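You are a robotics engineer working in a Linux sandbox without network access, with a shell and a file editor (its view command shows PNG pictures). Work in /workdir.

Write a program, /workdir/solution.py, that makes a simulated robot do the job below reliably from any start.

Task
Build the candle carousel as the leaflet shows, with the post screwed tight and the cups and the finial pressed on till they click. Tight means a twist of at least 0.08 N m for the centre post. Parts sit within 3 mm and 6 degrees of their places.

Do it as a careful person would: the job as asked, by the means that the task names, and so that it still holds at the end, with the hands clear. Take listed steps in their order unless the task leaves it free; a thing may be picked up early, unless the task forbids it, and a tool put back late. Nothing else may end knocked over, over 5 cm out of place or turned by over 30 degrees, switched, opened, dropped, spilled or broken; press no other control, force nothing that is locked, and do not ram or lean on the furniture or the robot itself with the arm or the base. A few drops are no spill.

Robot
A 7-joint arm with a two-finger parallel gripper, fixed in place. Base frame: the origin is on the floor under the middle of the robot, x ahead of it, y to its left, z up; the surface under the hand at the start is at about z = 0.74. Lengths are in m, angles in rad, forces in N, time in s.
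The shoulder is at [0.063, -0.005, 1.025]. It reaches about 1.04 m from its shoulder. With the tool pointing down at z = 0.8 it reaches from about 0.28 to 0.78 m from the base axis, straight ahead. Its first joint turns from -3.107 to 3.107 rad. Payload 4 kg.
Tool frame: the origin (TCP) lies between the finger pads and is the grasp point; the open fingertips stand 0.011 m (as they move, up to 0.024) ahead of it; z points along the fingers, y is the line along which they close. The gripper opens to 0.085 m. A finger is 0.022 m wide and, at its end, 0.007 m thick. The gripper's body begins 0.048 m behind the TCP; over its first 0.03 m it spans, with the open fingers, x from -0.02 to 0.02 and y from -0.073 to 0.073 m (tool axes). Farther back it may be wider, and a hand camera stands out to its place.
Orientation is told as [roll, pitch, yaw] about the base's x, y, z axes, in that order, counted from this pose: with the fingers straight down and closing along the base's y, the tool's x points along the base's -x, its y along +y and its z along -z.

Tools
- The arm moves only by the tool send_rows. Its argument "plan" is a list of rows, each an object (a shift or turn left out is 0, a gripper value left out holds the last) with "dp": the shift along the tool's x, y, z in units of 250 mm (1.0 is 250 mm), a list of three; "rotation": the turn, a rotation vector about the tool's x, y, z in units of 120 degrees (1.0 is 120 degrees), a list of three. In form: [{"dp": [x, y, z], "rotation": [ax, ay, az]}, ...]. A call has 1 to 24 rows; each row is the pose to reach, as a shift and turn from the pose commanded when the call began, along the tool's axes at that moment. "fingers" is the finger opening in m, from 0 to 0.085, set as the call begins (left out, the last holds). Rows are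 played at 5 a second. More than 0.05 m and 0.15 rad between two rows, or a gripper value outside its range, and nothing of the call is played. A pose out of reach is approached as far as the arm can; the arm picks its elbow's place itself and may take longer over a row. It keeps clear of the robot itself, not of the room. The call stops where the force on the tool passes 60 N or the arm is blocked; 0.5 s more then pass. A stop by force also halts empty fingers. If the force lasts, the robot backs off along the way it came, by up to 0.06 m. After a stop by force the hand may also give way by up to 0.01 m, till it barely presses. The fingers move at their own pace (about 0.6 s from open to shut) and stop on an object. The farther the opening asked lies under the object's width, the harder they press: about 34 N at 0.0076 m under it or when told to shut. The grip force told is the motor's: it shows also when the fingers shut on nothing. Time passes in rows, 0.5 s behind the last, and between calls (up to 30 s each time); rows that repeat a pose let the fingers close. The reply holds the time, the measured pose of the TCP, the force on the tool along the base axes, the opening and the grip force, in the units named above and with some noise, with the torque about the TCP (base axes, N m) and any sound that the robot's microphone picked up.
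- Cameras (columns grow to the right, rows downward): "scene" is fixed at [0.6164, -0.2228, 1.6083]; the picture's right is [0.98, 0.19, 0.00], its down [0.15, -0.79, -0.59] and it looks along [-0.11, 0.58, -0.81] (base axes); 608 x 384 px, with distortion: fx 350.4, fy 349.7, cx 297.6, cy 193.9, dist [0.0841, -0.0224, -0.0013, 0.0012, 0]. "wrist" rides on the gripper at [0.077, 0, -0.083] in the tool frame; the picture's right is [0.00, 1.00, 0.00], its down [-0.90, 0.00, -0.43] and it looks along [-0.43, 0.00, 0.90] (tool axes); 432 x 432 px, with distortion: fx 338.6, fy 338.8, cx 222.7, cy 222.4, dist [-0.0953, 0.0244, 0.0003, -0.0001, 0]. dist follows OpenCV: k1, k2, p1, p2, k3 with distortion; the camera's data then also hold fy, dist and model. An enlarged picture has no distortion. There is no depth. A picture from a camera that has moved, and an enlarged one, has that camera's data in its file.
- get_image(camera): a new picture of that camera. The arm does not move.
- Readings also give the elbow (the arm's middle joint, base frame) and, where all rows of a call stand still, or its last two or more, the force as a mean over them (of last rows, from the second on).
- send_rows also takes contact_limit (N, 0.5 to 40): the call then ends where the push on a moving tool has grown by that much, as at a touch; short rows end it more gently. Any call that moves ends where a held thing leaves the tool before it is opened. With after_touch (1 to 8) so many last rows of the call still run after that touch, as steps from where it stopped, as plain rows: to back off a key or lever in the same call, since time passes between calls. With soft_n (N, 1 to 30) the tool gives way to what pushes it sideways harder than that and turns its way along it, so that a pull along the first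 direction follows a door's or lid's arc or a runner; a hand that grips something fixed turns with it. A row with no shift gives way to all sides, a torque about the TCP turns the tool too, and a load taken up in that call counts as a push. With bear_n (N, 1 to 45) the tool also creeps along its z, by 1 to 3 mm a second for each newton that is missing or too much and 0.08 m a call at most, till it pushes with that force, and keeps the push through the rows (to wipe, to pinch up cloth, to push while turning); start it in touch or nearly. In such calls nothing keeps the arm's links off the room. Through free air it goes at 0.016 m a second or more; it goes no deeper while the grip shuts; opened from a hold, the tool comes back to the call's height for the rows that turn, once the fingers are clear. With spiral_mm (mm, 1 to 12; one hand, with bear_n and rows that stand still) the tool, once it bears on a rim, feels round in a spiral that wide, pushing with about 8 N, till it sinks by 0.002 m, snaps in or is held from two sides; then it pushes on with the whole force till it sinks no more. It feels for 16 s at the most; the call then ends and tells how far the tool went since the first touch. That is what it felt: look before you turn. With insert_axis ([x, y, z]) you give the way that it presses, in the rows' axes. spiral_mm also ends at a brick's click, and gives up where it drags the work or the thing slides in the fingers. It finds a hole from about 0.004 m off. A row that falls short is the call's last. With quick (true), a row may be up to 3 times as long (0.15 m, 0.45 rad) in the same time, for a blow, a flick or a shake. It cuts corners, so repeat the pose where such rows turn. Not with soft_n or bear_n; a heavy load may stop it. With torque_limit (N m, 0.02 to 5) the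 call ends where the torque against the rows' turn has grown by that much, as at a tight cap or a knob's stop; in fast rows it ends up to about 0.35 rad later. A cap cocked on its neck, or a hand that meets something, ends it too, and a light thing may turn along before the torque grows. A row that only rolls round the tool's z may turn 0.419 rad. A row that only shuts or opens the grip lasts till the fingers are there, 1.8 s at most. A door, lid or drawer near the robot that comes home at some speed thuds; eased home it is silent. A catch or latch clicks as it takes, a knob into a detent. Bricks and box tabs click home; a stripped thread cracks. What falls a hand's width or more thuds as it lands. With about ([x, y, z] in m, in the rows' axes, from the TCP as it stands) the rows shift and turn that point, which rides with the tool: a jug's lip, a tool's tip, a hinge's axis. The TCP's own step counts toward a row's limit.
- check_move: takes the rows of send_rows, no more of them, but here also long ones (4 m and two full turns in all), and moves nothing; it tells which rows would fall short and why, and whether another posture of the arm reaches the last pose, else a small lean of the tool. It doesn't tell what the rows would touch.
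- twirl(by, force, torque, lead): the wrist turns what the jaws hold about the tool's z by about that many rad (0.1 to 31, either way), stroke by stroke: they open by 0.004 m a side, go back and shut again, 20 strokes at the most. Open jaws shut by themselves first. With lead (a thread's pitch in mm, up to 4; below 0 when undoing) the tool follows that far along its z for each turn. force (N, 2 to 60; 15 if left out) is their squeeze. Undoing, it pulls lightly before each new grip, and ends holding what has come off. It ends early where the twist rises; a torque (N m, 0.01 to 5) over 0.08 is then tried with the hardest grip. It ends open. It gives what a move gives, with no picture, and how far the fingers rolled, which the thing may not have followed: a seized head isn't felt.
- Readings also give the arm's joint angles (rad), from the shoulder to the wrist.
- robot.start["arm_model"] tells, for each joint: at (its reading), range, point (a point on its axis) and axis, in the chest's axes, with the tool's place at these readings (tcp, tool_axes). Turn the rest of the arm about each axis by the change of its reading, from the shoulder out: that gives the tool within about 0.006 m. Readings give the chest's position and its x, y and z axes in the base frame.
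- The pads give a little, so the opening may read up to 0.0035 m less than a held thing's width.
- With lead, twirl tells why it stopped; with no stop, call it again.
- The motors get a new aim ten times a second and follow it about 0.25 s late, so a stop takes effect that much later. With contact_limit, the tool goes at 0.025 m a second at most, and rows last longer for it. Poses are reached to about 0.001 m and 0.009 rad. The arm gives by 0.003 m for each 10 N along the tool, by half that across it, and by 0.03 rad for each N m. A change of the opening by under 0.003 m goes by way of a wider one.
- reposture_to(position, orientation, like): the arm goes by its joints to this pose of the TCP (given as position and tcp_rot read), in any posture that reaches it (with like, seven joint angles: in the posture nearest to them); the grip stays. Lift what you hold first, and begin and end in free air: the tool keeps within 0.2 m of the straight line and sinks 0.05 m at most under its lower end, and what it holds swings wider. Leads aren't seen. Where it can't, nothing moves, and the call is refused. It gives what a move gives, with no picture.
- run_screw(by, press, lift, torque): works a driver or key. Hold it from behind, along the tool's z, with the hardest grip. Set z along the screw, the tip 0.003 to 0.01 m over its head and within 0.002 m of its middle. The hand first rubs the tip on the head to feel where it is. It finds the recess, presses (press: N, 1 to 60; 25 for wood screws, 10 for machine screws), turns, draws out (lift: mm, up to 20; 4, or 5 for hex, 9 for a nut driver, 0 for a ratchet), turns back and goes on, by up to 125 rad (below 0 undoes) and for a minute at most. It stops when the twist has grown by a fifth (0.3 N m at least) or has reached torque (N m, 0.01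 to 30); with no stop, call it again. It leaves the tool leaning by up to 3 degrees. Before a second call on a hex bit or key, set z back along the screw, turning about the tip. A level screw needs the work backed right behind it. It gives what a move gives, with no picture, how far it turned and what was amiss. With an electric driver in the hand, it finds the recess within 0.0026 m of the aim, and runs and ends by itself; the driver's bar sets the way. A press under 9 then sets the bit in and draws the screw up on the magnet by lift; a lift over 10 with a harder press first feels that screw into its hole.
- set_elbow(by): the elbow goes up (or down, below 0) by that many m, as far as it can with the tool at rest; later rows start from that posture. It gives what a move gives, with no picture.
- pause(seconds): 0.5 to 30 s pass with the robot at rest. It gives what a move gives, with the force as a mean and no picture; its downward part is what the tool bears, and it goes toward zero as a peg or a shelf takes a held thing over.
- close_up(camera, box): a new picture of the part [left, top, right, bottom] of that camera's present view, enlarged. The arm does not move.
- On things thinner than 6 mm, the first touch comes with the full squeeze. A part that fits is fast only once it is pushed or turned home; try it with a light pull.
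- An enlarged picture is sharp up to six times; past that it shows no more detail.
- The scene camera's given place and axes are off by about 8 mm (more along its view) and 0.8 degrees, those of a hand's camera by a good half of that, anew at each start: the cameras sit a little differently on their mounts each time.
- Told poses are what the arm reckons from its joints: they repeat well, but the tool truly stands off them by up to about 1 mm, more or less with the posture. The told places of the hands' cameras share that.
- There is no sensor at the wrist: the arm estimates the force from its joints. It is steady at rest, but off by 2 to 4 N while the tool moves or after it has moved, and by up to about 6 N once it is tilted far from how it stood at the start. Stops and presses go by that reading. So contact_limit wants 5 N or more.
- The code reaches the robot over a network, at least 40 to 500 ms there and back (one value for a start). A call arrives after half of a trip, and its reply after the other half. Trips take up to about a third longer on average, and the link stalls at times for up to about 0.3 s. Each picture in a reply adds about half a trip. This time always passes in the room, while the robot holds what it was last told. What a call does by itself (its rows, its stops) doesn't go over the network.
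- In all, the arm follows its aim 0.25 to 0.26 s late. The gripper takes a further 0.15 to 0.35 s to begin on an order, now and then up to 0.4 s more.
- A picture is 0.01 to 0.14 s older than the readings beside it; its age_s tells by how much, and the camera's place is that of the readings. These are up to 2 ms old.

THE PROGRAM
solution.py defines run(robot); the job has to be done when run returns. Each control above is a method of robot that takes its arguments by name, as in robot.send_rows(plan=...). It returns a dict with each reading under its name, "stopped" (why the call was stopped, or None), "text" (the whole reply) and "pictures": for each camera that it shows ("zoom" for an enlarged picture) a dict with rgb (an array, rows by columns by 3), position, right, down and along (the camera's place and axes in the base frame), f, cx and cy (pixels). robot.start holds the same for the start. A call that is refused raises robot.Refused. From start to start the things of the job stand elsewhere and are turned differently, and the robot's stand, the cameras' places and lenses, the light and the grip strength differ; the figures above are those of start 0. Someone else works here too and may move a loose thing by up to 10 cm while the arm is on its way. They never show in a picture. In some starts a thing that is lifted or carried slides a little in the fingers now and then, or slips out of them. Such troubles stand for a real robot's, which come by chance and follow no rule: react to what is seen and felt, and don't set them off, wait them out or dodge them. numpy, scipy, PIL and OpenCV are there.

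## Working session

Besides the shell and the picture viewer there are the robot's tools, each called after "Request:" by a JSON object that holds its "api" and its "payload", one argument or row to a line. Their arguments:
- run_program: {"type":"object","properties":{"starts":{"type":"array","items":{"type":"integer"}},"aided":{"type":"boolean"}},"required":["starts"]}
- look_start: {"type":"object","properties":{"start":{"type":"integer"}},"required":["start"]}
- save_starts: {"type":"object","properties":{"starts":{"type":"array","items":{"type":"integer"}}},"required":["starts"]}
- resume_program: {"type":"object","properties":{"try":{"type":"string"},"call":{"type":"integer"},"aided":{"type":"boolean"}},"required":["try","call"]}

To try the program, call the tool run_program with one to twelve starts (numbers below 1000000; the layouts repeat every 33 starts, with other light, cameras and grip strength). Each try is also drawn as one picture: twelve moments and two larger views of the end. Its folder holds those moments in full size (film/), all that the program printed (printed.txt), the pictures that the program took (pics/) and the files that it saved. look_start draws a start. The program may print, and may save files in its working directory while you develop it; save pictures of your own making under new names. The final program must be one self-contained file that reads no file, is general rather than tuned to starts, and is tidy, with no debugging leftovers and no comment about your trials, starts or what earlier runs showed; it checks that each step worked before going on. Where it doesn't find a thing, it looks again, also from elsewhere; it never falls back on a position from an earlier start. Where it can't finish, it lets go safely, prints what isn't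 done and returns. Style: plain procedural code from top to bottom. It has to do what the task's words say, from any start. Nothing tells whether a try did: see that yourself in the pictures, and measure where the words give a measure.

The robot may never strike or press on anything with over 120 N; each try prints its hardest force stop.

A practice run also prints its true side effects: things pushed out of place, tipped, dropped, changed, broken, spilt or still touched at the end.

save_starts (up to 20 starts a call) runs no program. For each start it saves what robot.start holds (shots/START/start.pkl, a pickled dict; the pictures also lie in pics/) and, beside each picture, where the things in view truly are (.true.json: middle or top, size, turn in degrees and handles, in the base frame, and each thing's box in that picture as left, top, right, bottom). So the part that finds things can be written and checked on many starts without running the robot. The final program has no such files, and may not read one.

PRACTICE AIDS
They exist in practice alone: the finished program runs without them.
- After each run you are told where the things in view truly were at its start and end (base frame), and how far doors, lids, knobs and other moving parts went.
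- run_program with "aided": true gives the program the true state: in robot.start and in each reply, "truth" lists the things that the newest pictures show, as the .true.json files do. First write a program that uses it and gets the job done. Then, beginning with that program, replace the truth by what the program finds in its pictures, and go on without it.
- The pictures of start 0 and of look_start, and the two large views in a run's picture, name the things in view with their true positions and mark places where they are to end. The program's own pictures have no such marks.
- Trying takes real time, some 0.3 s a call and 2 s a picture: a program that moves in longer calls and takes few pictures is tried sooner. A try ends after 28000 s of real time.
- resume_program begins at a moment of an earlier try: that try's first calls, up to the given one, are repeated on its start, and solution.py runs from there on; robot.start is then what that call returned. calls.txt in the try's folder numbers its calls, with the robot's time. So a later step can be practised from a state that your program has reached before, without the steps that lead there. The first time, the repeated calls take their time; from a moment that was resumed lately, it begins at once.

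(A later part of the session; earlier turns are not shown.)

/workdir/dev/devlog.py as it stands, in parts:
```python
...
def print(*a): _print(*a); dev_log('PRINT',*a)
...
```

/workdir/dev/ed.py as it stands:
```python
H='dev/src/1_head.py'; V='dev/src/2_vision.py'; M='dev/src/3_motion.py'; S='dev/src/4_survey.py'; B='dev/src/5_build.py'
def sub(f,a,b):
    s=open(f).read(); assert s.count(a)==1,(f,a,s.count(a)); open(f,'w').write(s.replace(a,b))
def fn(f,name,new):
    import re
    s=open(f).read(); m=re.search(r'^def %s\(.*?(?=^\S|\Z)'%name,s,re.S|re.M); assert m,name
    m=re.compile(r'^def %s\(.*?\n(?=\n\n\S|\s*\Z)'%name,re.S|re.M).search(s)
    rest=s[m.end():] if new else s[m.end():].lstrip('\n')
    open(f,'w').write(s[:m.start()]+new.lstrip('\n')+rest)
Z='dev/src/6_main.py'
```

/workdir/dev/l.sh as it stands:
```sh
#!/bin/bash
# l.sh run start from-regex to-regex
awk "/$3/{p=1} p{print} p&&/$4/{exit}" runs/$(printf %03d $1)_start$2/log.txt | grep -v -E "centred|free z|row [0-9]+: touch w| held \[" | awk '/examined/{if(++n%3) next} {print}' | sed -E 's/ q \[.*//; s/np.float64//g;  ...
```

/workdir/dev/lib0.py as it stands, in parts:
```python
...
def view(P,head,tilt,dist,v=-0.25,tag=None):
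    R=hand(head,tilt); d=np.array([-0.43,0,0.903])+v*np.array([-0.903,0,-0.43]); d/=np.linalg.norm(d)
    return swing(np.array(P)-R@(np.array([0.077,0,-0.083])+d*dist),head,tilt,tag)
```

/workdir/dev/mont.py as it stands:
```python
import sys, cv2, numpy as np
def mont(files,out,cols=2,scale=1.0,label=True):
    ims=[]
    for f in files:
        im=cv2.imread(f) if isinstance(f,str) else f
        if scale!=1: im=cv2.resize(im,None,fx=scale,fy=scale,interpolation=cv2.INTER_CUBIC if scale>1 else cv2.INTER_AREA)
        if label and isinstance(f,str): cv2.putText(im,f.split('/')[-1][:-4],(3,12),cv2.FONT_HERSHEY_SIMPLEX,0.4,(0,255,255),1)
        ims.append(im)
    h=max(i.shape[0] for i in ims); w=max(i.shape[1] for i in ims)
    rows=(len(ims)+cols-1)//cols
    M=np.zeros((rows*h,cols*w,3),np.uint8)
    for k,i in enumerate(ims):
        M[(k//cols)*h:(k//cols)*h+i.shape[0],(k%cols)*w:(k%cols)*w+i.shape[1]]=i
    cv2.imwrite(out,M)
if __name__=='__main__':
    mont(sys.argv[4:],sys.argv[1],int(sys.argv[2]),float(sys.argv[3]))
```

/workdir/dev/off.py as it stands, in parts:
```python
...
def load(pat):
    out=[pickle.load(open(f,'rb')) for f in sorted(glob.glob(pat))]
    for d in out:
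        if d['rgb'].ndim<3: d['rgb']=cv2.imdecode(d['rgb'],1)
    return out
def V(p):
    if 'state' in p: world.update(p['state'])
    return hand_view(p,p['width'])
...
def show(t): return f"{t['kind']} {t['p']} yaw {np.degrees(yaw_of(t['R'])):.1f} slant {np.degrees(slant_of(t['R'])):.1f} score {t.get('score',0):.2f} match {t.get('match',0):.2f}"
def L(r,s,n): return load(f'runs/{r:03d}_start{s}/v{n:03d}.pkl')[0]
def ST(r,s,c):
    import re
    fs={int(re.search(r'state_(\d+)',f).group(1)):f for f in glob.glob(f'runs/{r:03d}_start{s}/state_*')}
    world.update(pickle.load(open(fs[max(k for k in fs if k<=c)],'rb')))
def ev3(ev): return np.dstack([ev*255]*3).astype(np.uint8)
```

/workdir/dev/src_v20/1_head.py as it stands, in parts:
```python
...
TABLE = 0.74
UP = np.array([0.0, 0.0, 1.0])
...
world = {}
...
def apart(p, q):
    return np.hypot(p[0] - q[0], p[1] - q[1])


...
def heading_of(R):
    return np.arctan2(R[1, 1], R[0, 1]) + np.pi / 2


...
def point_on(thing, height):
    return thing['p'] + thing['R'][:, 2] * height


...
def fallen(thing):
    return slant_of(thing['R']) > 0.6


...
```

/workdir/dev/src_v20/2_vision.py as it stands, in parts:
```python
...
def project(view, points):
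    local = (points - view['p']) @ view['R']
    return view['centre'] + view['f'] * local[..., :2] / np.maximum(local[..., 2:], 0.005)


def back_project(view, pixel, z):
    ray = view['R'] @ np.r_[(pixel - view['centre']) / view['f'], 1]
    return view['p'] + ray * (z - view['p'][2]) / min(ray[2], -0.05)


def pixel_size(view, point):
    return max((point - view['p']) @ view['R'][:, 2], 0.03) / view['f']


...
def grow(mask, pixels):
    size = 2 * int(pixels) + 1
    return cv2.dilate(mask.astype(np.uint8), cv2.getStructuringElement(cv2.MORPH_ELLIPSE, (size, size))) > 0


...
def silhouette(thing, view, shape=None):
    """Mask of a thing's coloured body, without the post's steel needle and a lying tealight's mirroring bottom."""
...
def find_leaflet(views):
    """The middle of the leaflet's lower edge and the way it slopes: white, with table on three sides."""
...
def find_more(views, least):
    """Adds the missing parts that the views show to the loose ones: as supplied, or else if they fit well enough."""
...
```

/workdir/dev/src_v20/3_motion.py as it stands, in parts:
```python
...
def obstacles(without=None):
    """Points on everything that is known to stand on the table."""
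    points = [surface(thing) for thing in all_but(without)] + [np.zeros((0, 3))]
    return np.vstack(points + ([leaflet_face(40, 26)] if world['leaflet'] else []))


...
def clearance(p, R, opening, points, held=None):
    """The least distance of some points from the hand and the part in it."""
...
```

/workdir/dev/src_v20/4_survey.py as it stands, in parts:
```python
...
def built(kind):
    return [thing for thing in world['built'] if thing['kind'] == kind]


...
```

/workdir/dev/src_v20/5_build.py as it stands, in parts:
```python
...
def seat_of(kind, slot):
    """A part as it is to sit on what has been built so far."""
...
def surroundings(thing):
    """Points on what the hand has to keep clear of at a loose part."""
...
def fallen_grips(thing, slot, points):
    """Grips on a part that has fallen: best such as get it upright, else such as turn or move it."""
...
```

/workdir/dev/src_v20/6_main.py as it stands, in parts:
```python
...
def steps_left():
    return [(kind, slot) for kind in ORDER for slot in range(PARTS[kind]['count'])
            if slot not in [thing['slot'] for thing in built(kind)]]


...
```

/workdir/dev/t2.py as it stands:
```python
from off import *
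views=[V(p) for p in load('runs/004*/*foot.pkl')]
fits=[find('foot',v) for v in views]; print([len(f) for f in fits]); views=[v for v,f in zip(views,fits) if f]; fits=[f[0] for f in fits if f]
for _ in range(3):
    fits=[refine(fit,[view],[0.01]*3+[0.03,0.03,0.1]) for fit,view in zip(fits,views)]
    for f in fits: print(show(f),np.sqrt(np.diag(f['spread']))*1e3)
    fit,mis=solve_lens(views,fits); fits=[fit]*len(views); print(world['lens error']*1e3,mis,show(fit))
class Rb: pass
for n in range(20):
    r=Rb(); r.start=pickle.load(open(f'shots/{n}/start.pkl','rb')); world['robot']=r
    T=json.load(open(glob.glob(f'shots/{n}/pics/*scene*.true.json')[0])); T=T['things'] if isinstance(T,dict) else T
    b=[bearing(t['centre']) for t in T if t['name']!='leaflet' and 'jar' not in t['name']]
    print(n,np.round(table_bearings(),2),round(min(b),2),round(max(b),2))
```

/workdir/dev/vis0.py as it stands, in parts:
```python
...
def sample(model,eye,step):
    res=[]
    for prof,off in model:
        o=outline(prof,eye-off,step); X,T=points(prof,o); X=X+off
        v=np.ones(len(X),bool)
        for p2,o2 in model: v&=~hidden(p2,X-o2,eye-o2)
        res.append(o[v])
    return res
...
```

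View /workdir/tmp/m66.png

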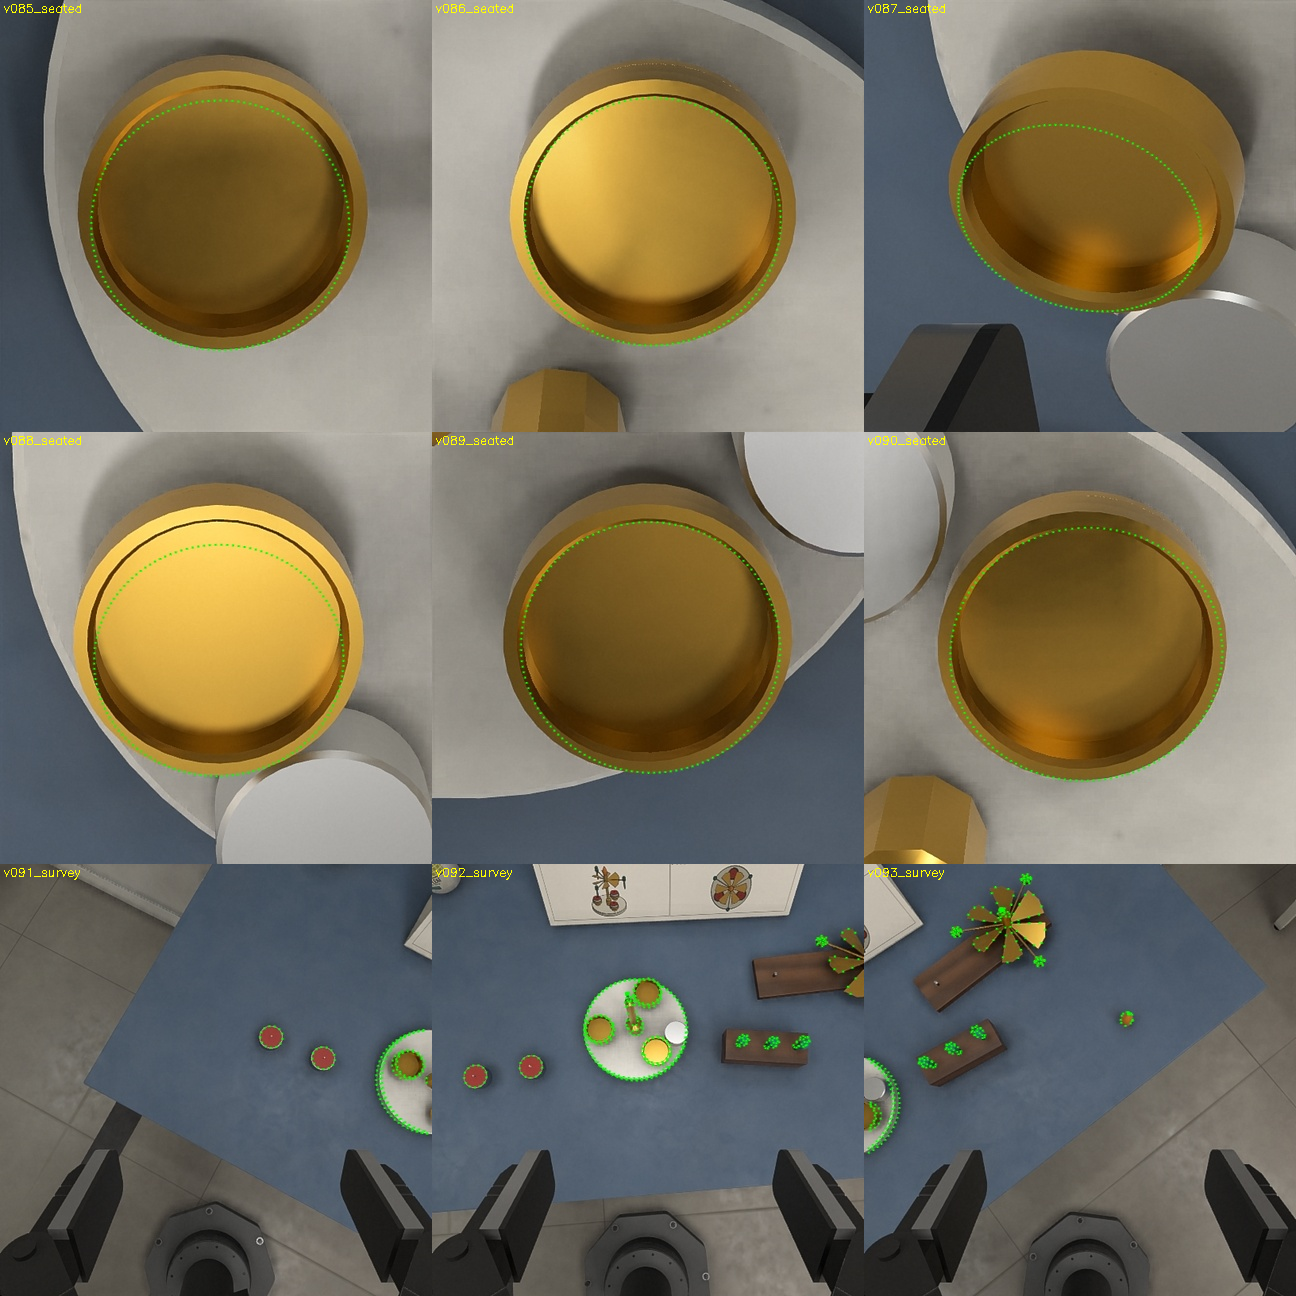

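View /workdir/tmp/m78.png

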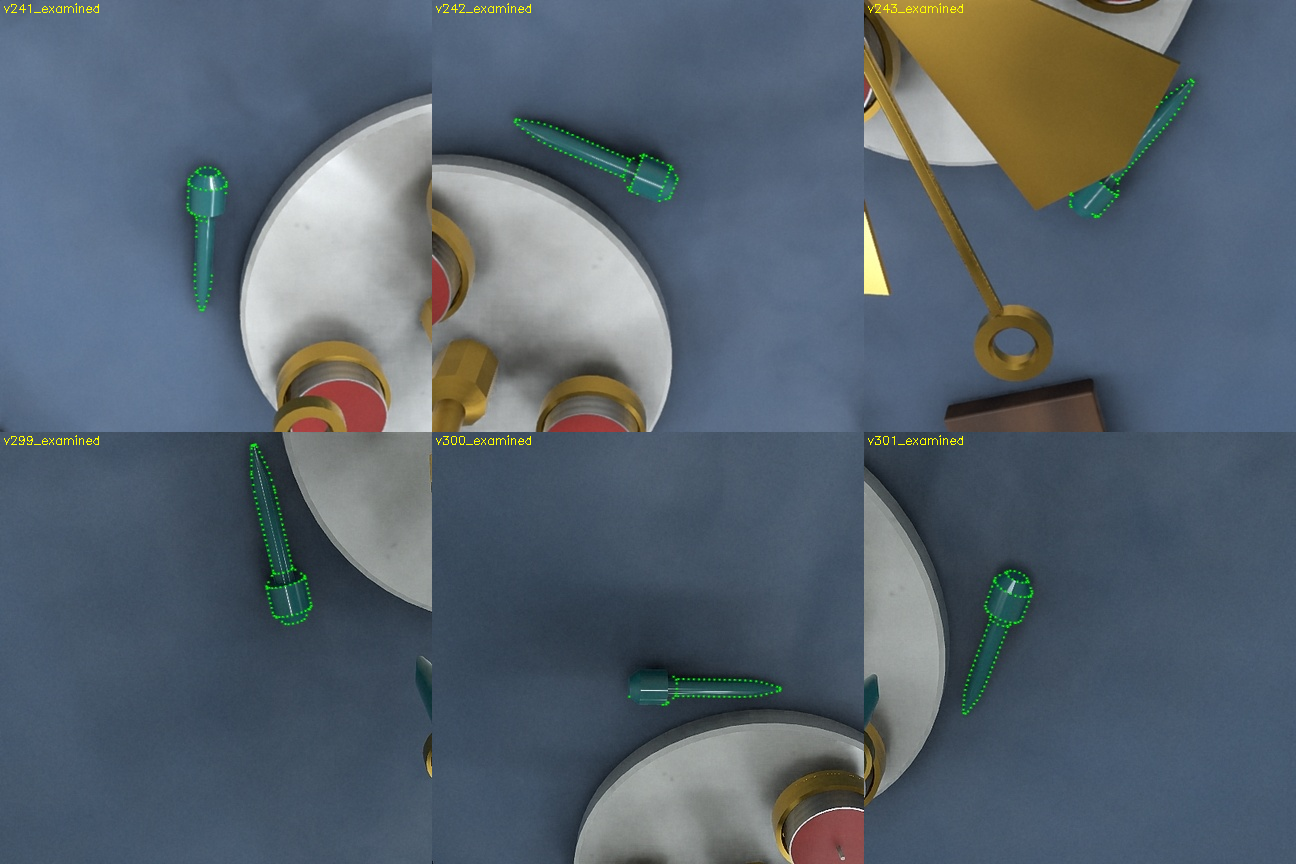

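```bash
cd /workdir; ls runs/027_start66/ | grep jpg | sed -n 72,135p | tr '\n' ' '; cat > tmp/a.py <<'E'
exec(open('dev/off.py').read())
ims=[]
for n in (78,92,94,95,96,97,98):
    p=L(27,66,n); v=V(p)
    foot=built('foot')[0]
    m=silhouette(foot,v)>0
    s=cv2.GaussianBlur(v['rgb'],(0,0),1.2)+4
    cold=np.log(s[...,2]/s[...,0])
    g=m&v['colours']['grey']
    if g.sum()<50: continue
    med=np.median(cold[g]); print(n,med,np.percentile(cold[g],(5,25,75,90,97)))
    c=project(v,foot['p']).astype(int); h=int(0.11/pixel_size(v,foot['p']))
    M=np.float32([[216/h,0,-(c[0]-h)*216/h],[0,216/h,-(c[1]-h)*216/h]])
    a=cv2.warpAffine(v['rgb'][...,::-1].astype(np.uint8),M,(432,432)); b=cv2.warpAffine(ev3(np.clip((cold-med)/0.2+0.3,0,1)*v['colours']['grey']),M,(432,432))
    ims+=[a,b]
cv2.imwrite('tmp/a.png',np.vstack([np.hstack(ims[i:i+4]+[ims[0]*0]*(4-len(ims[i:i+4]))) for i in range(0,len(ims),4)]))
E
python3 tmp/a.py
```

```text
v068_gripped.jpg v069_in_hand.jpg v069_locked.jpg v070_seat.jpg v071_in_hand.jpg v071_locked.jpg v072_seat.jpg v073_seated.jpg v074_wide.jpg v075_near.jpg v076_gripped.jpg v077_mishap.jpg v078_carousel.jpg v079_seated.jpg v080_seated.jpg v081_seated.jpg v082_seated.jpg v083_seated.jpg v084_seated.jpg v085_seated.jpg v086_seated.jpg v087_seated.jpg v088_seated.jpg v089_seated.jpg v090_seated.jpg v091_survey.jpg v092_survey.jpg v093_survey.jpg v094_survey.jpg v095_survey.jpg v096_survey.jpg v097_survey.jpg v098_survey.jpg v099_survey.jpg v100_survey.jpg v101_examined.jpg v102_examined.jpg v103_examined.jpg v104_mishap.jpg v105_carousel.jpg v106_seated.jpg v107_seated.jpg v108_seated.jpg v109_seated.jpg v110_seated.jpg v111_seated.jpg v112_seated.jpg v113_seated.jpg v114_seated.jpg v115_seated.jpg v116_seated.jpg v117_seated.jpg v118_survey.jpg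 v119_survey.jpg v120_survey.jpg v121_survey.jpg v122_survey.jpg v123_survey.jpg v124_survey.jpg v125_survey.jpg v126_survey.jpg v127_survey.jpg v128_examined.jpg v129_examined.jpg 78 -0.07832216 [-0.1615 -0.084  -0.0719 -0.0644 -0.0302]
92 -0.077196494 [-0.2142 -0.0825 -0.0676 -0.0274 -0.0069]
94 -0.07812931 [-0.1636 -0.0837 -0.0718 -0.0636 -0.0299]
95 -0.07737824 [-0.158  -0.085  -0.071  -0.0572 -0.019 ]
96 -0.08101511 [-0.1542 -0.0853 -0.0758 -0.0239 -0.0192]
98 -0.08295072 [-0.1917 -0.0884 -0.0773 -0.0471  0.0238]
```

View /workdir/tmp/a.png

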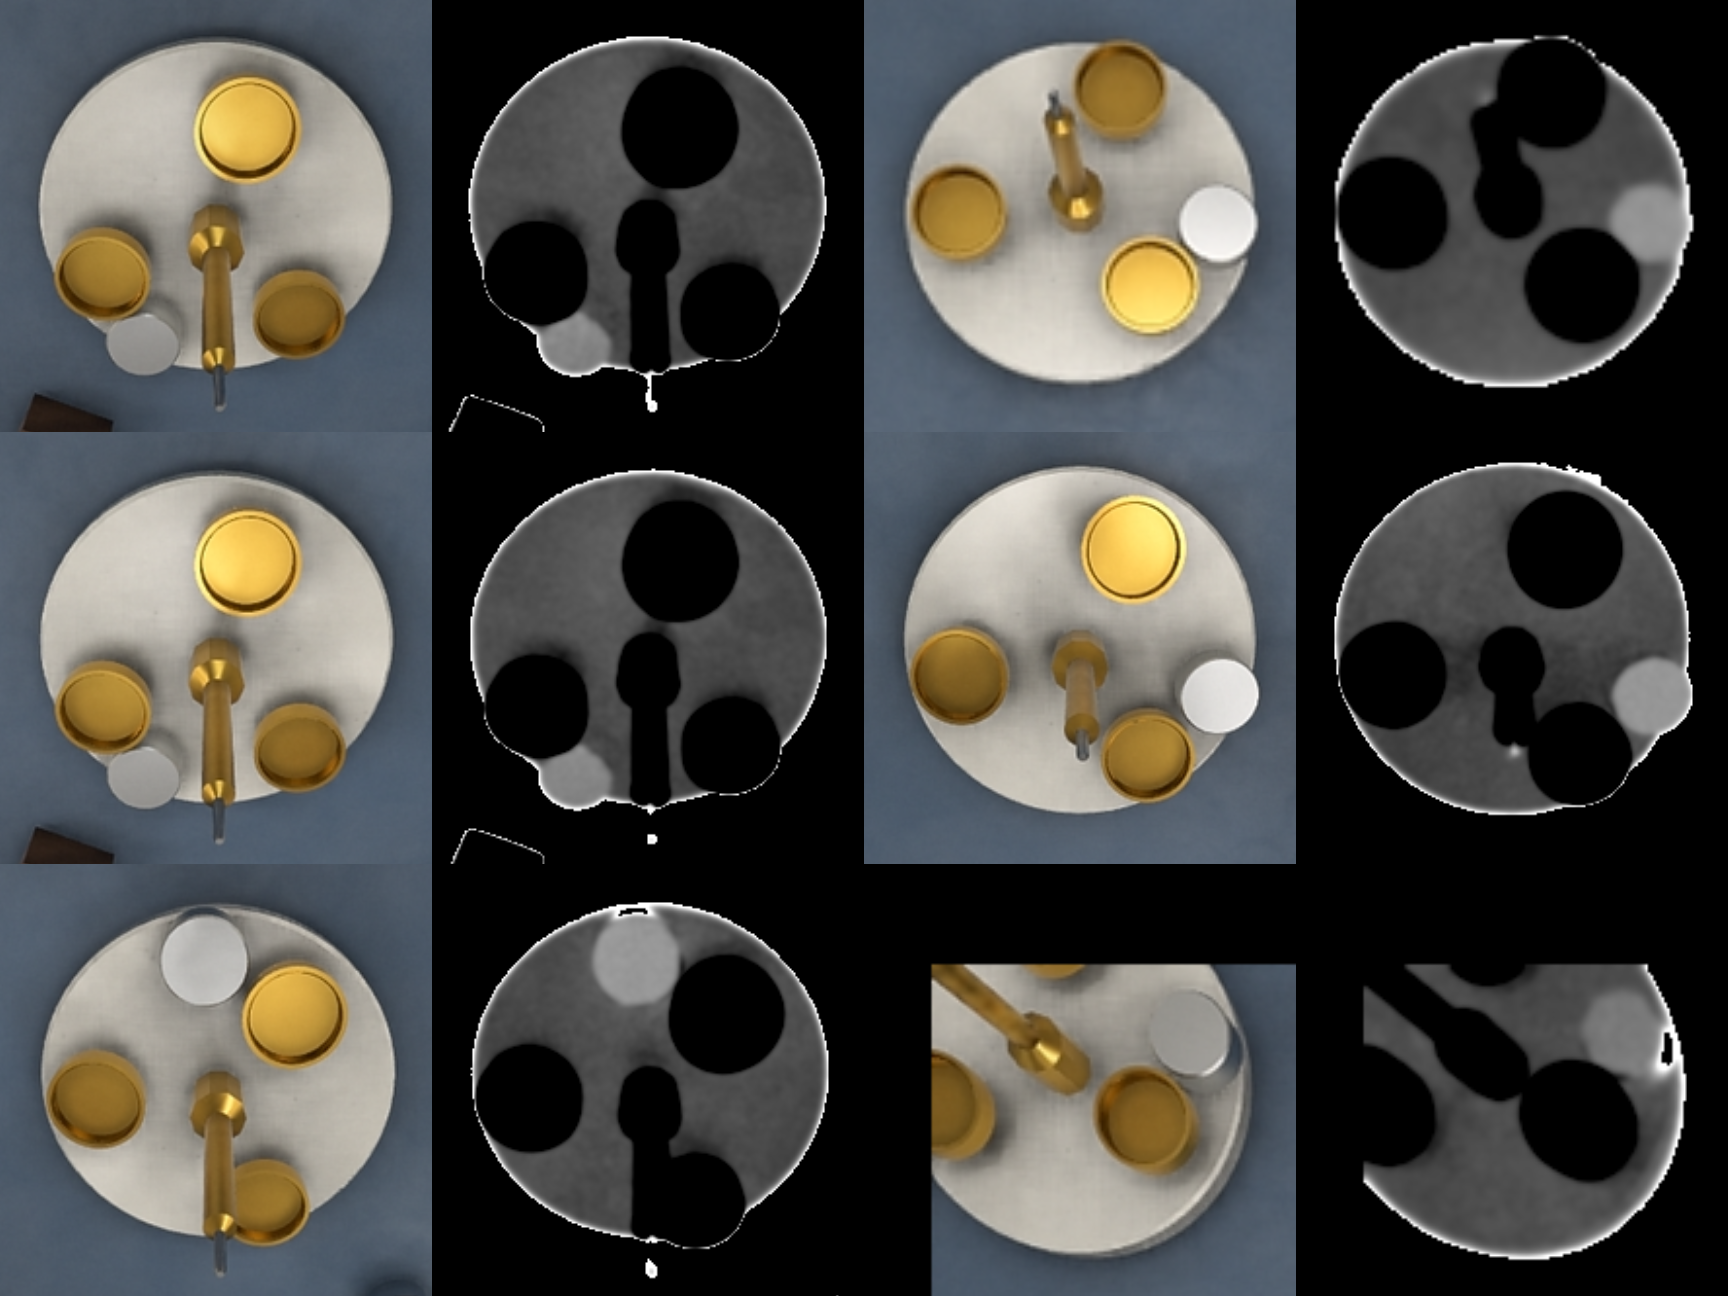

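```bash
cd /workdir; cat > tmp/e.py <<'E'
exec(open('dev/ed.py').read())
fn(V,'bare_tin','''
def bare_tin(view):
    """Mask of the small grey patches that may be a fallen tealight's tin, which is bluer than the foot."""
    grey, ground = view['colours']['grey'] & ~view['fingers'], view['colours']['table']
    smooth = cv2.GaussianBlur(view['rgb'], (0, 0), 1.2) + 4
    blueness = np.log(smooth[..., 2] / smooth[..., 0])
    for foot in built('foot'):
        disc = grow(silhouette(foot, view), 0.003 / pixel_size(view, foot['p']) + 1)
        if (disc & grey).any():
            grey, ground = grey & ~(disc & (blueness < np.median(blueness[disc & grey]) + 0.028)), ground | disc
    grey = cv2.morphologyEx(grey.astype(np.uint8), cv2.MORPH_OPEN, np.ones((5, 5)))
    count, labels, stats, centres = cv2.connectedComponentsWithStats(grey)
    tin = np.zeros(grey.shape, bool)
    for k in range(1, count):
        size, patch = pixel_size(view, back_project(view, centres[k], TABLE)), labels == k
        if 0.0001 < stats[k, 4] * size ** 2 < 0.0025:
            tin |= patch & (ground[grow(patch, 0.008 / size + 1) & ~patch].mean() > 0.35)
    return tin
''')
E
python3 tmp/e.py; cat > tmp/a.py <<'E'
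exec(open('dev/off.py').read())
views=[V(L(27,66,n)) for n in (91,92,93)]
world['loose']=[]
world['leaflet'] = find_leaflet(views) or world['leaflet']
t=time.time(); find_more(views,1.4); print(time.time()-t)
for x in world['loose']: print(show(x),x['sure'])
# false patches elsewhere
import random
random.seed(1)
fs=[f for f in glob.glob('runs/027_*/v*_carousel.jpg')+glob.glob('runs/027_*/v*_survey.jpg')+glob.glob('runs/027_*/v*_examined.jpg') if 'start66' not in f]
ims=[]
for f in random.sample(fs,250):
    import re
    v=V(load(re.sub(r'_[a-z]+\.jpg','.pkl',f))[0])
    if not built('foot'): continue
    m=bare_tin(v)&grow(silhouette(built('foot')[0],v),8)
    if m.any():
        im=v['rgb'][...,::-1].astype(np.uint8).copy(); im[m]=(255,0,255); ims.append(im); print(f,m.sum()*pixel_size(v,built('foot')[0]['p'])**2)
ims=ims[:12]
if ims: cv2.imwrite('tmp/a.png',np.vstack([np.hstack(ims[i:i+4]+[ims[0]*0]*(4-len(ims[i:i+4]))) for i in range(0,len(ims),4)]))
E
python3 tmp/a.py
```

```text
2.0728862285614014
fan [0.8874 0.2429 0.7605] yaw 106.9 slant 0.0 score 0.70 match 0.94 True
tealight [0.3222 0.614  0.74  ] yaw -0.0 slant 0.0 score 0.90 match 1.00 True
tealight [0.3926 0.5555 0.74  ] yaw -0.0 slant 0.0 score 0.88 match 1.00 True
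tealight [0.5798 0.4057 0.7955] yaw -129.1 slant 178.9 score 0.84 match 1.00 False
drop [0.6348 0.3207 0.746 ] yaw -0.0 slant 0.0 score 0.67 match 0.95 True
drop [0.6608 0.2848 0.746 ] yaw -0.0 slant 0.0 score 0.62 match 0.95 True
drop [0.691 0.251 0.746] yaw 0.0 slant 0.0 score 0.61 match 0.60 True
finial [0.7551 0.0247 0.74  ] yaw 0.0 slant 0.0 score 0.67 match 0.94 True
runs/027_start76/v379_survey.jpg 0.00013755209151618307
runs/027_start69/v347_examined.jpg 0.0003000752594445563
runs/027_start76/v461_survey.jpg 5.074862416356405e-05
runs/027_start76/v324_examined.jpg 3.265642735615797e-07
runs/027_start78/v241_examined.jpg 0.0002744141161403676
runs/027_start69/v319_survey.jpg 0.0007915811490846744
runs/027_start78/v292_examined.jpg 0.00023359162685218543
runs/027_start76/v501_survey.jpg 9.875816941952362e-05
runs/027_start69/v275_survey.jpg 0.0008398178179871617
runs/027_start67/v201_survey.jpg 0.00013683953749876445
runs/027_start80/v019_examined.jpg 0.00046854666461020777
runs/027_start69/v071_survey.jpg 4.399352065422169e-05
runs/027_start67/v256_survey.jpg 0.0001511713652224177
runs/027_start74/v232_survey.jpg 0.001680004841212351
runs/027_start73/v050_survey.jpg 0.0016746431962599262
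runs/027_start80/v144_examined.jpg 0.00109699058312493
runs/027_start69/v305_examined.jpg 0.00037494241478465824
runs/027_start73/v204_survey.jpg 0.00019026439551417766
runs/027_start76/v404_examined.jpg 1.6547377912028067e-07
runs/027_start48/v023_examined.jpg 0.0007577503980392996
runs/027_start73/v018_survey.jpg 0.00028785308551784766
runs/027_start69/v213_survey.jpg 0.000930763301659506
runs/027_start76/v400_examined.jpg 1.6702440666514857e-07
runs/027_start78/v310_survey.jpg 0.002177024455565732
runs/027_start78/v260_survey.jpg 0.002282958738832295
runs/027_start78/v195_survey.jpg 0.002500339058420398
runs/027_start69/v143_survey.jpg 3.915538810098097e-05
runs/027_start78/v378_examined.jpg 0.0003384898951686601
runs/027_start69/v343_survey.jpg 0.0007645860290440932
```

View /workdir/tmp/a.png

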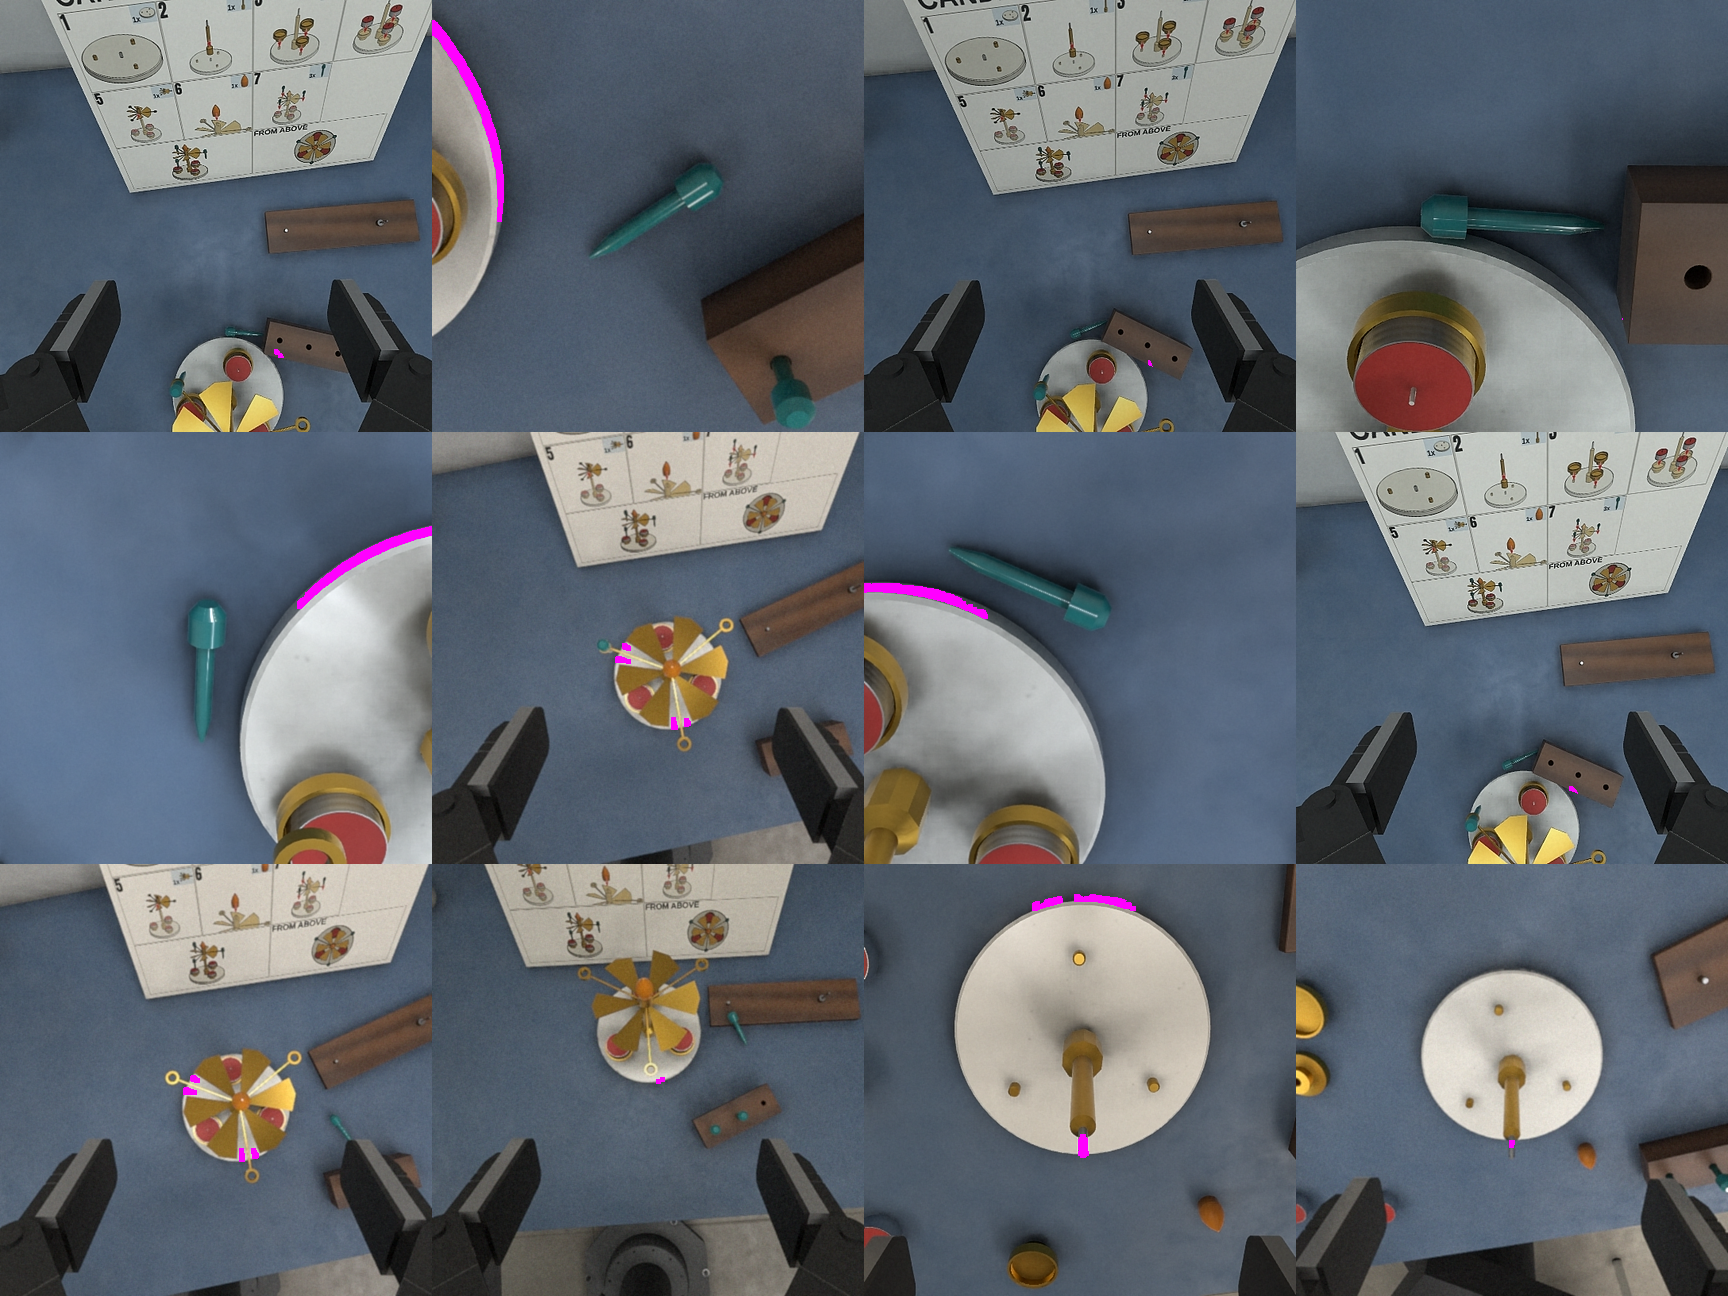

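```bash
cd /workdir; cat > tmp/e.py <<'E'
exec(open('dev/ed.py').read())
fn(V,'bare_tin','''
def bare_tin(view):
    """Mask of the small grey patches that may be a fallen tealight's tin, which is bluer than the foot."""
    grey, ground = view['colours']['grey'] & ~view['fingers'], view['colours']['table']
    smooth = cv2.GaussianBlur(view['rgb'], (0, 0), 1.2) + 4
    blueness = np.log(smooth[..., 2] / smooth[..., 0])
    for foot in built('foot'):
        margin = min(0.003 / pixel_size(view, foot['p']), 20) + 1
        disc = grow(silhouette(foot, view), margin)
        if (disc & grey).any():
            bluer = grey & (blueness > np.median(blueness[disc & grey]) + 0.028)
            grey, ground = grey & (~disc | grow(~grow(~bluer, 2 * margin), 2 * margin)), ground | disc
    grey = cv2.morphologyEx(grey.astype(np.uint8), cv2.MORPH_OPEN, np.ones((3, 3)))
    count, labels, stats, centres = cv2.connectedComponentsWithStats(grey)
    tin = np.zeros(grey.shape, bool)
    for k in range(1, count):
        size, patch = pixel_size(view, back_project(view, centres[k], TABLE)), labels == k
        if 0.0001 < stats[k, 4] * size ** 2 < 0.0025:
            tin |= patch & (ground[grow(patch, 0.008 / size + 1) & ~patch].mean() > 0.35)
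    return tin
''')
E
python3 tmp/e.py; python3 tmp/a.py; bash dev/l.sh 27 76 'v299' 'v330' | head -90
```

```text
2.0929081439971924
fan [0.8874 0.2429 0.7605] yaw 106.9 slant 0.0 score 0.70 match 0.94 True
tealight [0.3222 0.614  0.74  ] yaw -0.0 slant 0.0 score 0.90 match 1.00 True
tealight [0.3926 0.5555 0.74  ] yaw -0.0 slant 0.0 score 0.88 match 1.00 True
tealight [0.5853 0.4087 0.7738] yaw 167.6 slant 179.8 score 0.88 match 1.00 False
drop [0.6348 0.3207 0.746 ] yaw -0.0 slant 0.0 score 0.67 match 0.95 True
drop [0.6608 0.2848 0.746 ] yaw -0.0 slant 0.0 score 0.62 match 0.95 True
drop [0.691 0.251 0.746] yaw 0.0 slant 0.0 score 0.61 match 0.60 True
finial [0.7551 0.0247 0.74  ] yaw 0.0 slant 0.0 score 0.67 match 0.94 True
runs/027_start76/v421_survey.jpg 0.00015009235066362915
runs/027_start76/v379_survey.jpg 0.00019868635441226446
runs/027_start69/v321_survey.jpg 5.3706821060744076e-05
runs/027_start76/v461_survey.jpg 0.00013702128524162294
runs/027_start69/v319_survey.jpg 2.9922311477427552e-05
runs/027_start76/v501_survey.jpg 0.00017979051355861993
runs/027_start74/v232_survey.jpg 0.0007272058870334663
runs/027_start73/v050_survey.jpg 0.00156243929701303
runs/027_start73/v204_survey.jpg 0.0001538903199011731
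runs/027_start78/v310_survey.jpg 0.0005985493028684372
runs/027_start78/v260_survey.jpg 0.0005303040043745168
runs/027_start78/v195_survey.jpg 0.0006164857149332834
runs/027_start69/v343_survey.jpg 2.169038380266931e-05
c732 v301 examined drop [469.9 -38. 742.2] slant 84.8 sc 0.94 m 0.89 |T d [-0.1 -0.7 -1. ] tilt 84 moved [-41.15 -47.44 3.83] 84.8deg
c732 grip -0.0410 roll -0.0078 tilt -0.7000 0.0630 False [0. 0. 0.04]
c735 v302 near drop [470.3 -38.2 742. ] slant 84.6 sc 0.94 m 0.88 |T d [ 0.2 -0.8 -1. ] tilt 84 moved [0.33 0.12 0.16] 0.3deg
c747 v305 examined drop [463.8 -63.6 739.6] slant 81.6 sc 0.90 m 0.79 |T d [ 1.1 0.2 -1.8] tilt 84 moved [26.18 -2.58 2.4 ] 6.9deg
c747 grip -0.0655 roll -0.0289 tilt -0.7000 0.0630 False [0. 0. 0.04]
c750 v306 near drop [464.2 -64.5 741.2] slant 83.4 sc 0.90 m 0.73 |T d [ 1.6 -0.5 -1.2] tilt 84 moved [ 0.5 0.78 -1.59] 1.9deg
c761 v309 examined drop [451.6 -89.5 742.3] slant 84.9 sc 0.79 m 0.73 |T d [ 0.4 -0.1 0.1] tilt 84 moved [27.92 1.59 -1.06] 6.3deg
c761 grip -0.0405 roll -0.0506 tilt -0.7000 0.0630 False [0. 0. 0.04]
c764 v310 near drop [450.6 -89.6 741.8] slant 84.3 sc 0.79 m 0.91 |T d [ 0.1 -0.4 -0.1] tilt 84 moved [-0.88 0.34 0.46] 1.4deg
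c776 v313 examined drop [ 439.9 -107.8 741.3] slant 83.9 sc 0.84 m 0.90 |T d [ 0.9 0.1 -0.4] tilt 84 moved [21.14 1.09 0.5 ] 6.9deg
c776 grip -0.1391 roll -0.1098 tilt -0.3600 0.0630 False [0. 0. 0.04]
c779 v314 near drop [ 439. -107.7 741.3] slant 84.0 sc 0.84 m 0.89 |T d [ 0.2 0.1 -0.4] tilt 84 moved [-0.8 0.26 -0.02] 0.4deg
c781 PRINT bump 0.0036
c790 v317 examined drop [ 436.9 -121.2 741.2] slant 84.5 sc 0.85 m 0.83 |T d [-0.2 0.2 -0.8] tilt 84 moved [-13.06 -3.94 0.15] 2.5deg
c790 grip -0.1246 roll 2.5137 tilt 0.4900 0.0144 False [-0.05 -0.12 0.03]
c793 v318 near drop [ 437.5 -120.8 740.8] slant 84.0 sc 0.85 m 0.92 |T d [ 0.3 0.6 -0.9] tilt 84 moved [0.57 0.48 0.39] 0.6deg
c798 PRINT bump 0.1116
c807 v321 examined drop [ 437. -121.1 742. ] slant 84.7 sc 0.87 m 0.91 |T d [-0.2 0.3 -0.1] tilt 84 moved [ 0.54 0.28 -1.19] 0.7deg
c807 grip -0.1226 roll -0.5780 tilt -0.5300 0.0144 False [-0.05 -0.12 0.03]
c810 v322 near drop [ 438. -121. 742.4] slant 85.2 sc 0.87 m 0.25 |T d [0.5 0.6 0.1] tilt 84 moved [-0.5 -0.9 -0.43] 0.8deg
c817 v325 examined drop [ 437.1 -121.2 741.7] slant 84.8 sc 0.86 m 0.89 |T d [-0.1 0.2 -0.5] tilt 84 moved [-0.05 0.1 0.29] 0.1deg
c817 grip -0.1245 roll 2.5141 tilt 0.4900 0.0144 False [-0.04 -0.12 0.03]
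c820 v326 near drop [ 435.9 -121.5 741.4] slant 84.5 sc 0.86 m 0.32 |T d [ -3.6 -11.3 -0.6] tilt 84 moved [-0.7 -0.95 0.28] 1.1deg
c821 PRINT Trying again: the drop cannot be taken
c826 v328 carousel foot [371.2 -34.1 740.1] slant 0.0 m 0.63 |T d [ 1.2 -1.1 0.1] tilt 0 moved [ 2.91 -1.98 0.01] 0.0deg
c828 v329 carousel foot [372.4 -33.8 740.1] slant 0.0 m 0.65 |T d [ 2.4 -0.8 0.1] tilt 0 moved [-1.66 -2.59 0. ] 0.0deg
c830 v330 carousel foot [372. -35. 740.1] slant 0.0 m 0.62 |T d [ 2. -2. 0.1] tilt 0 moved [-0.62 2.2 -0. ] 0.0deg
```

```bash
cd /workdir; cat > tmp/b.py <<'E'
exec(open('dev/off.py').read())
for s,n,c in ((78,244,609),(76,302,732)):
    ST(27,s,c); p=L(27,s,n); v=V(p); world['reading']={'joint angles':[0]*7,'width':0.085}
    th=[t for t in world['loose'] if t['kind']=='drop' and fallen(t)][0]
    foot=built('foot')[0]; fan=built('fan')[0]
    head=point_on(th,0.054)
    print(s,show(th),'head r',apart(head,foot['p']),'ring dists',[round(apart(head,seat_of('drop',k)['p']),3) for k in range(3)],'hung',[d['slot'] for d in built('drop')])
    pts=surroundings(th)
    gs=sorted(fallen_grips(th,steps_left()[0][1],pts),key=lambda g:-g['merit'])
    for g in gs[:14]:
        ob=obstacles(th)
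        print('  %.3f w %.3f tilt %.2f head %.2f direct %d back %s'%(g['merit'],g['width'],np.arcsin(g['R'][2,0]),heading_of(g['R']),g['direct'],g['back']), np.round([1e3*clearance(g['p']+z*UP,g['R'],g['gape'],ob) for z in (0,.003,.006,.01,.02,.05,.08,.11,.13,.15,.17,.2,.25)]))
E
python3 tmp/b.py;  bash dev/l.sh 27 78 'v241' 'v246' | head
```

```text
78 drop [0.5489 0.361  0.742 ] yaw -2.2 slant 84.1 score 0.84 match 0.86 head r 0.11070339621100471 ring dists [np.float64(0.166), np.float64(0.174), np.float64(0.026)] hung []
  -0.095 w 0.014 tilt 1.00 head 1.74 direct 1 back [0.   0.   0.04] [   0.    2.    3.    5.   11.   34.   15.    1.    0.    6.   26.   56. 1000.]
  -0.096 w 0.014 tilt 0.83 head 1.74 direct 1 back [0.   0.   0.04] [   0.    1.    3.    5.   11.   25.    6.    0.    0.    6.   26.   56. 1000.]
  -0.105 w 0.014 tilt 0.49 head 1.74 direct 1 back [ 0.0087 -0.051   0.0971] [   0.    0.    2.    5.   11.    2.    0.    0.    0.    5.   25.   77. 1000.]
  -0.105 w 0.014 tilt 0.66 head 1.74 direct 1 back [ 0.0113 -0.0665  0.0869] [   0.    1.    3.    4.    9.   15.    0.    0.    0.    6.   26.   78. 1000.]
  -0.105 w 0.014 tilt -0.70 head -1.40 direct 1 back [ 0.0218 -0.1282  0.03  ] [   0.    1.    3.    5.   11.   17.    0.    0.    0.    6.   25.   74. 1000.]
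  -0.106 w 0.014 tilt -0.53 head -1.40 direct 1 back [ 0.0218 -0.1282  0.03  ] [   0.    1.    3.    3.    3.    6.    0.    0.    0.    6.   26.   77. 1000.]
  -0.139 w 0.007 tilt 0.66 head 1.74 direct 0 back [ 0.0113 -0.0665  0.0869] [   0.    0.    0.    1.    7.    0.    0.    0.    4.   15.   29.   57. 1000.]
  -0.141 w 0.007 tilt -0.70 head -1.40 direct 0 back [ 0.0218 -0.1282  0.03  ] [   0.    0.    0.    1.    1.    0.    0.    0.    4.   15.   29.   57. 1000.]
  -0.145 w 0.007 tilt 0.83 head 1.74 direct 0 back [ 0.0136 -0.08    0.0742] [   0.    0.    0.    1.    6.   11.    0.    0.    2.   14.   29.   57. 1000.]
  -0.149 w 0.007 tilt 1.00 head 1.74 direct 0 back [ 0.0155 -0.0912  0.0594] [   0.    0.    0.    1.    7.   25.    2.    0.    0.   13.   30.   57. 1000.]
  -0.202 w 0.063 tilt -0.35 head 0.18 direct 0 back [0.   0.   0.04] [   3.    2.    1.    0.    0.   19.   14.   18.   14.   19.   35.   83. 1000.]
  -0.263 w 0.063 tilt -0.37 head 0.19 direct 0 back [0.   0.   0.04] [   4.    5.    4.    2.    0.   20.   17.   21.   15.   18.   33.   83. 1000.]
76 drop [ 0.4699 -0.038   0.7422] yaw -1.7 slant 84.8 score 0.94 match 0.89 head r 0.11094669580185645 ring dists [np.float64(0.029), np.float64(0.178), np.float64(0.164)] hung [0, 1]
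  -0.040 w 0.063 tilt -0.70 head -0.03 direct 0 back [0.   0.   0.04] [   2.    4.    6.    9.   10.   22.   24.   19.   17.   20.   33. 1000. 1000.]
  -0.106 w 0.014 tilt 0.32 head 4.68 direct 1 back [0.0011 0.0346 0.1044] [   0.    0.    0.    3.    0.    0.    0.    0.    0.    0.   13.   75. 1000.]
  -0.106 w 0.014 tilt 0.49 head 4.68 direct 1 back [0.0016 0.0517 0.0971] [   0.    0.    3.    6.   10.    1.    0.    0.    0.    0.   12.   77. 1000.]
  -0.123 w 0.014 tilt -0.36 head 1.54 direct 0 back [0.0041 0.1299 0.03  ] [   0.    0.    1.    4.    3.    0.    0.    0.    0.    0.   13.   76. 1000.]
  -0.123 w 0.014 tilt -0.53 head 1.54 direct 0 back [0.0041 0.1299 0.03  ] [   0.    1.    3.    6.    6.    2.    0.    0.    0.    0.   12.   42. 1000.]
  -0.124 w 0.014 tilt -0.70 head 1.54 direct 0 back [0.0041 0.1299 0.03  ] [   0.    3.    5.    7.   12.    9.    0.    0.    0.    0.   12.   41. 1000.]
  -0.135 w 0.063 tilt -0.36 head -0.03 direct 0 back [0.   0.   0.04] [   0.    0.    1.    2.    1.    9.   18.   17.   15.   16.   28.   74. 1000.]
  -0.135 w 0.007 tilt -0.53 head 4.68 direct 0 back [-0.0041 -0.1299  0.03  ] [ 0.  0.  0.  0.  0.  0.  0.  3.  7.  9. 22. 48. 91.]
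  -0.136 w 0.063 tilt -0.53 head -0.03 direct 0 back [0.   0.   0.04] [   0.    2.    4.    8.    9.   19.   23.   18.   16.   18.   31. 1000. 1000.]
  -0.143 w 0.007 tilt -0.70 head 1.54 direct 0 back [0.0041 0.1299 0.03  ] [   0.    0.    0.    0.    3.    0.    0.    0.    0.   11.   22.   45. 1000.]
  -0.143 w 0.007 tilt -0.70 head 4.68 direct 0 back [-0.0041 -0.1299  0.03  ] [ 0.  0.  0.  0.  1.  0.  0.  1.  8. 11. 24. 45. 87.]
c609 v243 examined drop [548.9 361. 742. ] slant 84.1 sc 0.84 m 0.86 |T d [ 0.2 0.1 -0.8] tilt 84 moved [38.62 39.45 4. ] 84.1deg
c609 grip -0.0953 roll 2.5381 tilt 1.0000 0.0144 True [0. 0. 0.04]
c609 PRINT Trying again: there is no room for the hand
c614 v245 carousel foot [450.6 333.1 740.6] slant 0.0 m 0.72 |T d [0.6 0.2 0.6] tilt 0 moved [-0.35 0.37 -0.03] 0.0deg
c616 v246 find fan fan [450.8 333.3 875.6] slant 0.3 m 0.95 |T d [-14.1 4.3 -0.4] tilt 0 moved [-0.16 0.28 0.04] 0.6deg
```

```bash
cd /workdir; grep -A5 " 0.0630 " runs/02[2-7]_*/log.txt | grep -E "0.0630|gripped|bump" | cut -c1-150 | head -40; cat tmp/t2.py
```

```text
runs/024_start33/log.txt:[1148 c550]   grip -0.1215 roll 0.2150 tilt 0.3200 0.0630 False
runs/024_start33/log.txt:[1194 c569]   grip -0.1223 roll 0.2158 tilt 0.3200 0.0630 False
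runs/024_start33/log.txt:[1546 c722]   grip -0.1223 roll 0.2193 tilt 0.3200 0.0630 False
runs/027_start67/log.txt:[1342 c642]   grip -0.1389 roll -2.1463 tilt -0.5384 0.0630 False [0.   0.   0.04]
runs/027_start67/log.txt-[1376 c650]   v261 gripped drop [779.  346.7 741.8] yaw -1.8 slant 84.2 sc 0.91 m 0.55 |T d [-0.4 -0.9 -1. ] yaw 49.0 tilt 87
runs/027_start76/log.txt:[1618 c732]   grip -0.0410 roll -0.0078 tilt -0.7000 0.0630 False [0.   0.   0.04]
runs/027_start76/log.txt:[1664 c747]   grip -0.0655 roll -0.0289 tilt -0.7000 0.0630 False [0.   0.   0.04]
runs/027_start76/log.txt:[1713 c761]   grip -0.0405 roll -0.0506 tilt -0.7000 0.0630 False [0.   0.   0.04]
runs/027_start76/log.txt:[1763 c776]   grip -0.1391 roll -0.1098 tilt -0.3600 0.0630 False [0.   0.   0.04]
runs/027_start76/log.txt-[1789 c781] PRINT bump 0.0036
exec(open('dev/off.py').read())
# coverage of fallen grips over the table
ST(25,50,30); world['loose']=[]; world['cover'][:]=1; world['leaflet']=None
world['built']=built('foot')
for k,s in (('post',0),('cup',0),('cup',1),('cup',2),('tealight',0),('tealight',1),('tealight',2),('fan',0)): world['built'].append(seat_of(k,s))
for kind,sl in (('post',1.64),('cup',0.92),('tealight',1.57),('tealight',np.pi),('finial',1.63),('drop',1.465)):
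    print(kind,sl)
    for r in (0.24,0.3,0.45,0.6,0.7,0.76,0.82,0.88,0.94):
        out=[]
        for a in np.arange(8)*np.pi/4:
            R=turn(sl*level(a-0.5+np.pi/2)); t=new_thing(kind,np.zeros(3),R); t['p']=SHOULDER*(1,1,0)+r*level(-0.5)-middle_of(t)*(1,1,0)+(TABLE-floor_of(t))*UP
            g=best_grip(t,0); out.append('   --   ' if g['merit']<-0.5 else f"{g['merit']*1000:4.0f}{'D' if g['direct'] else ' '}{abs(g['R'][2,1])*100:2.0f} ")
        print(' ',r,'|'.join(out))
```

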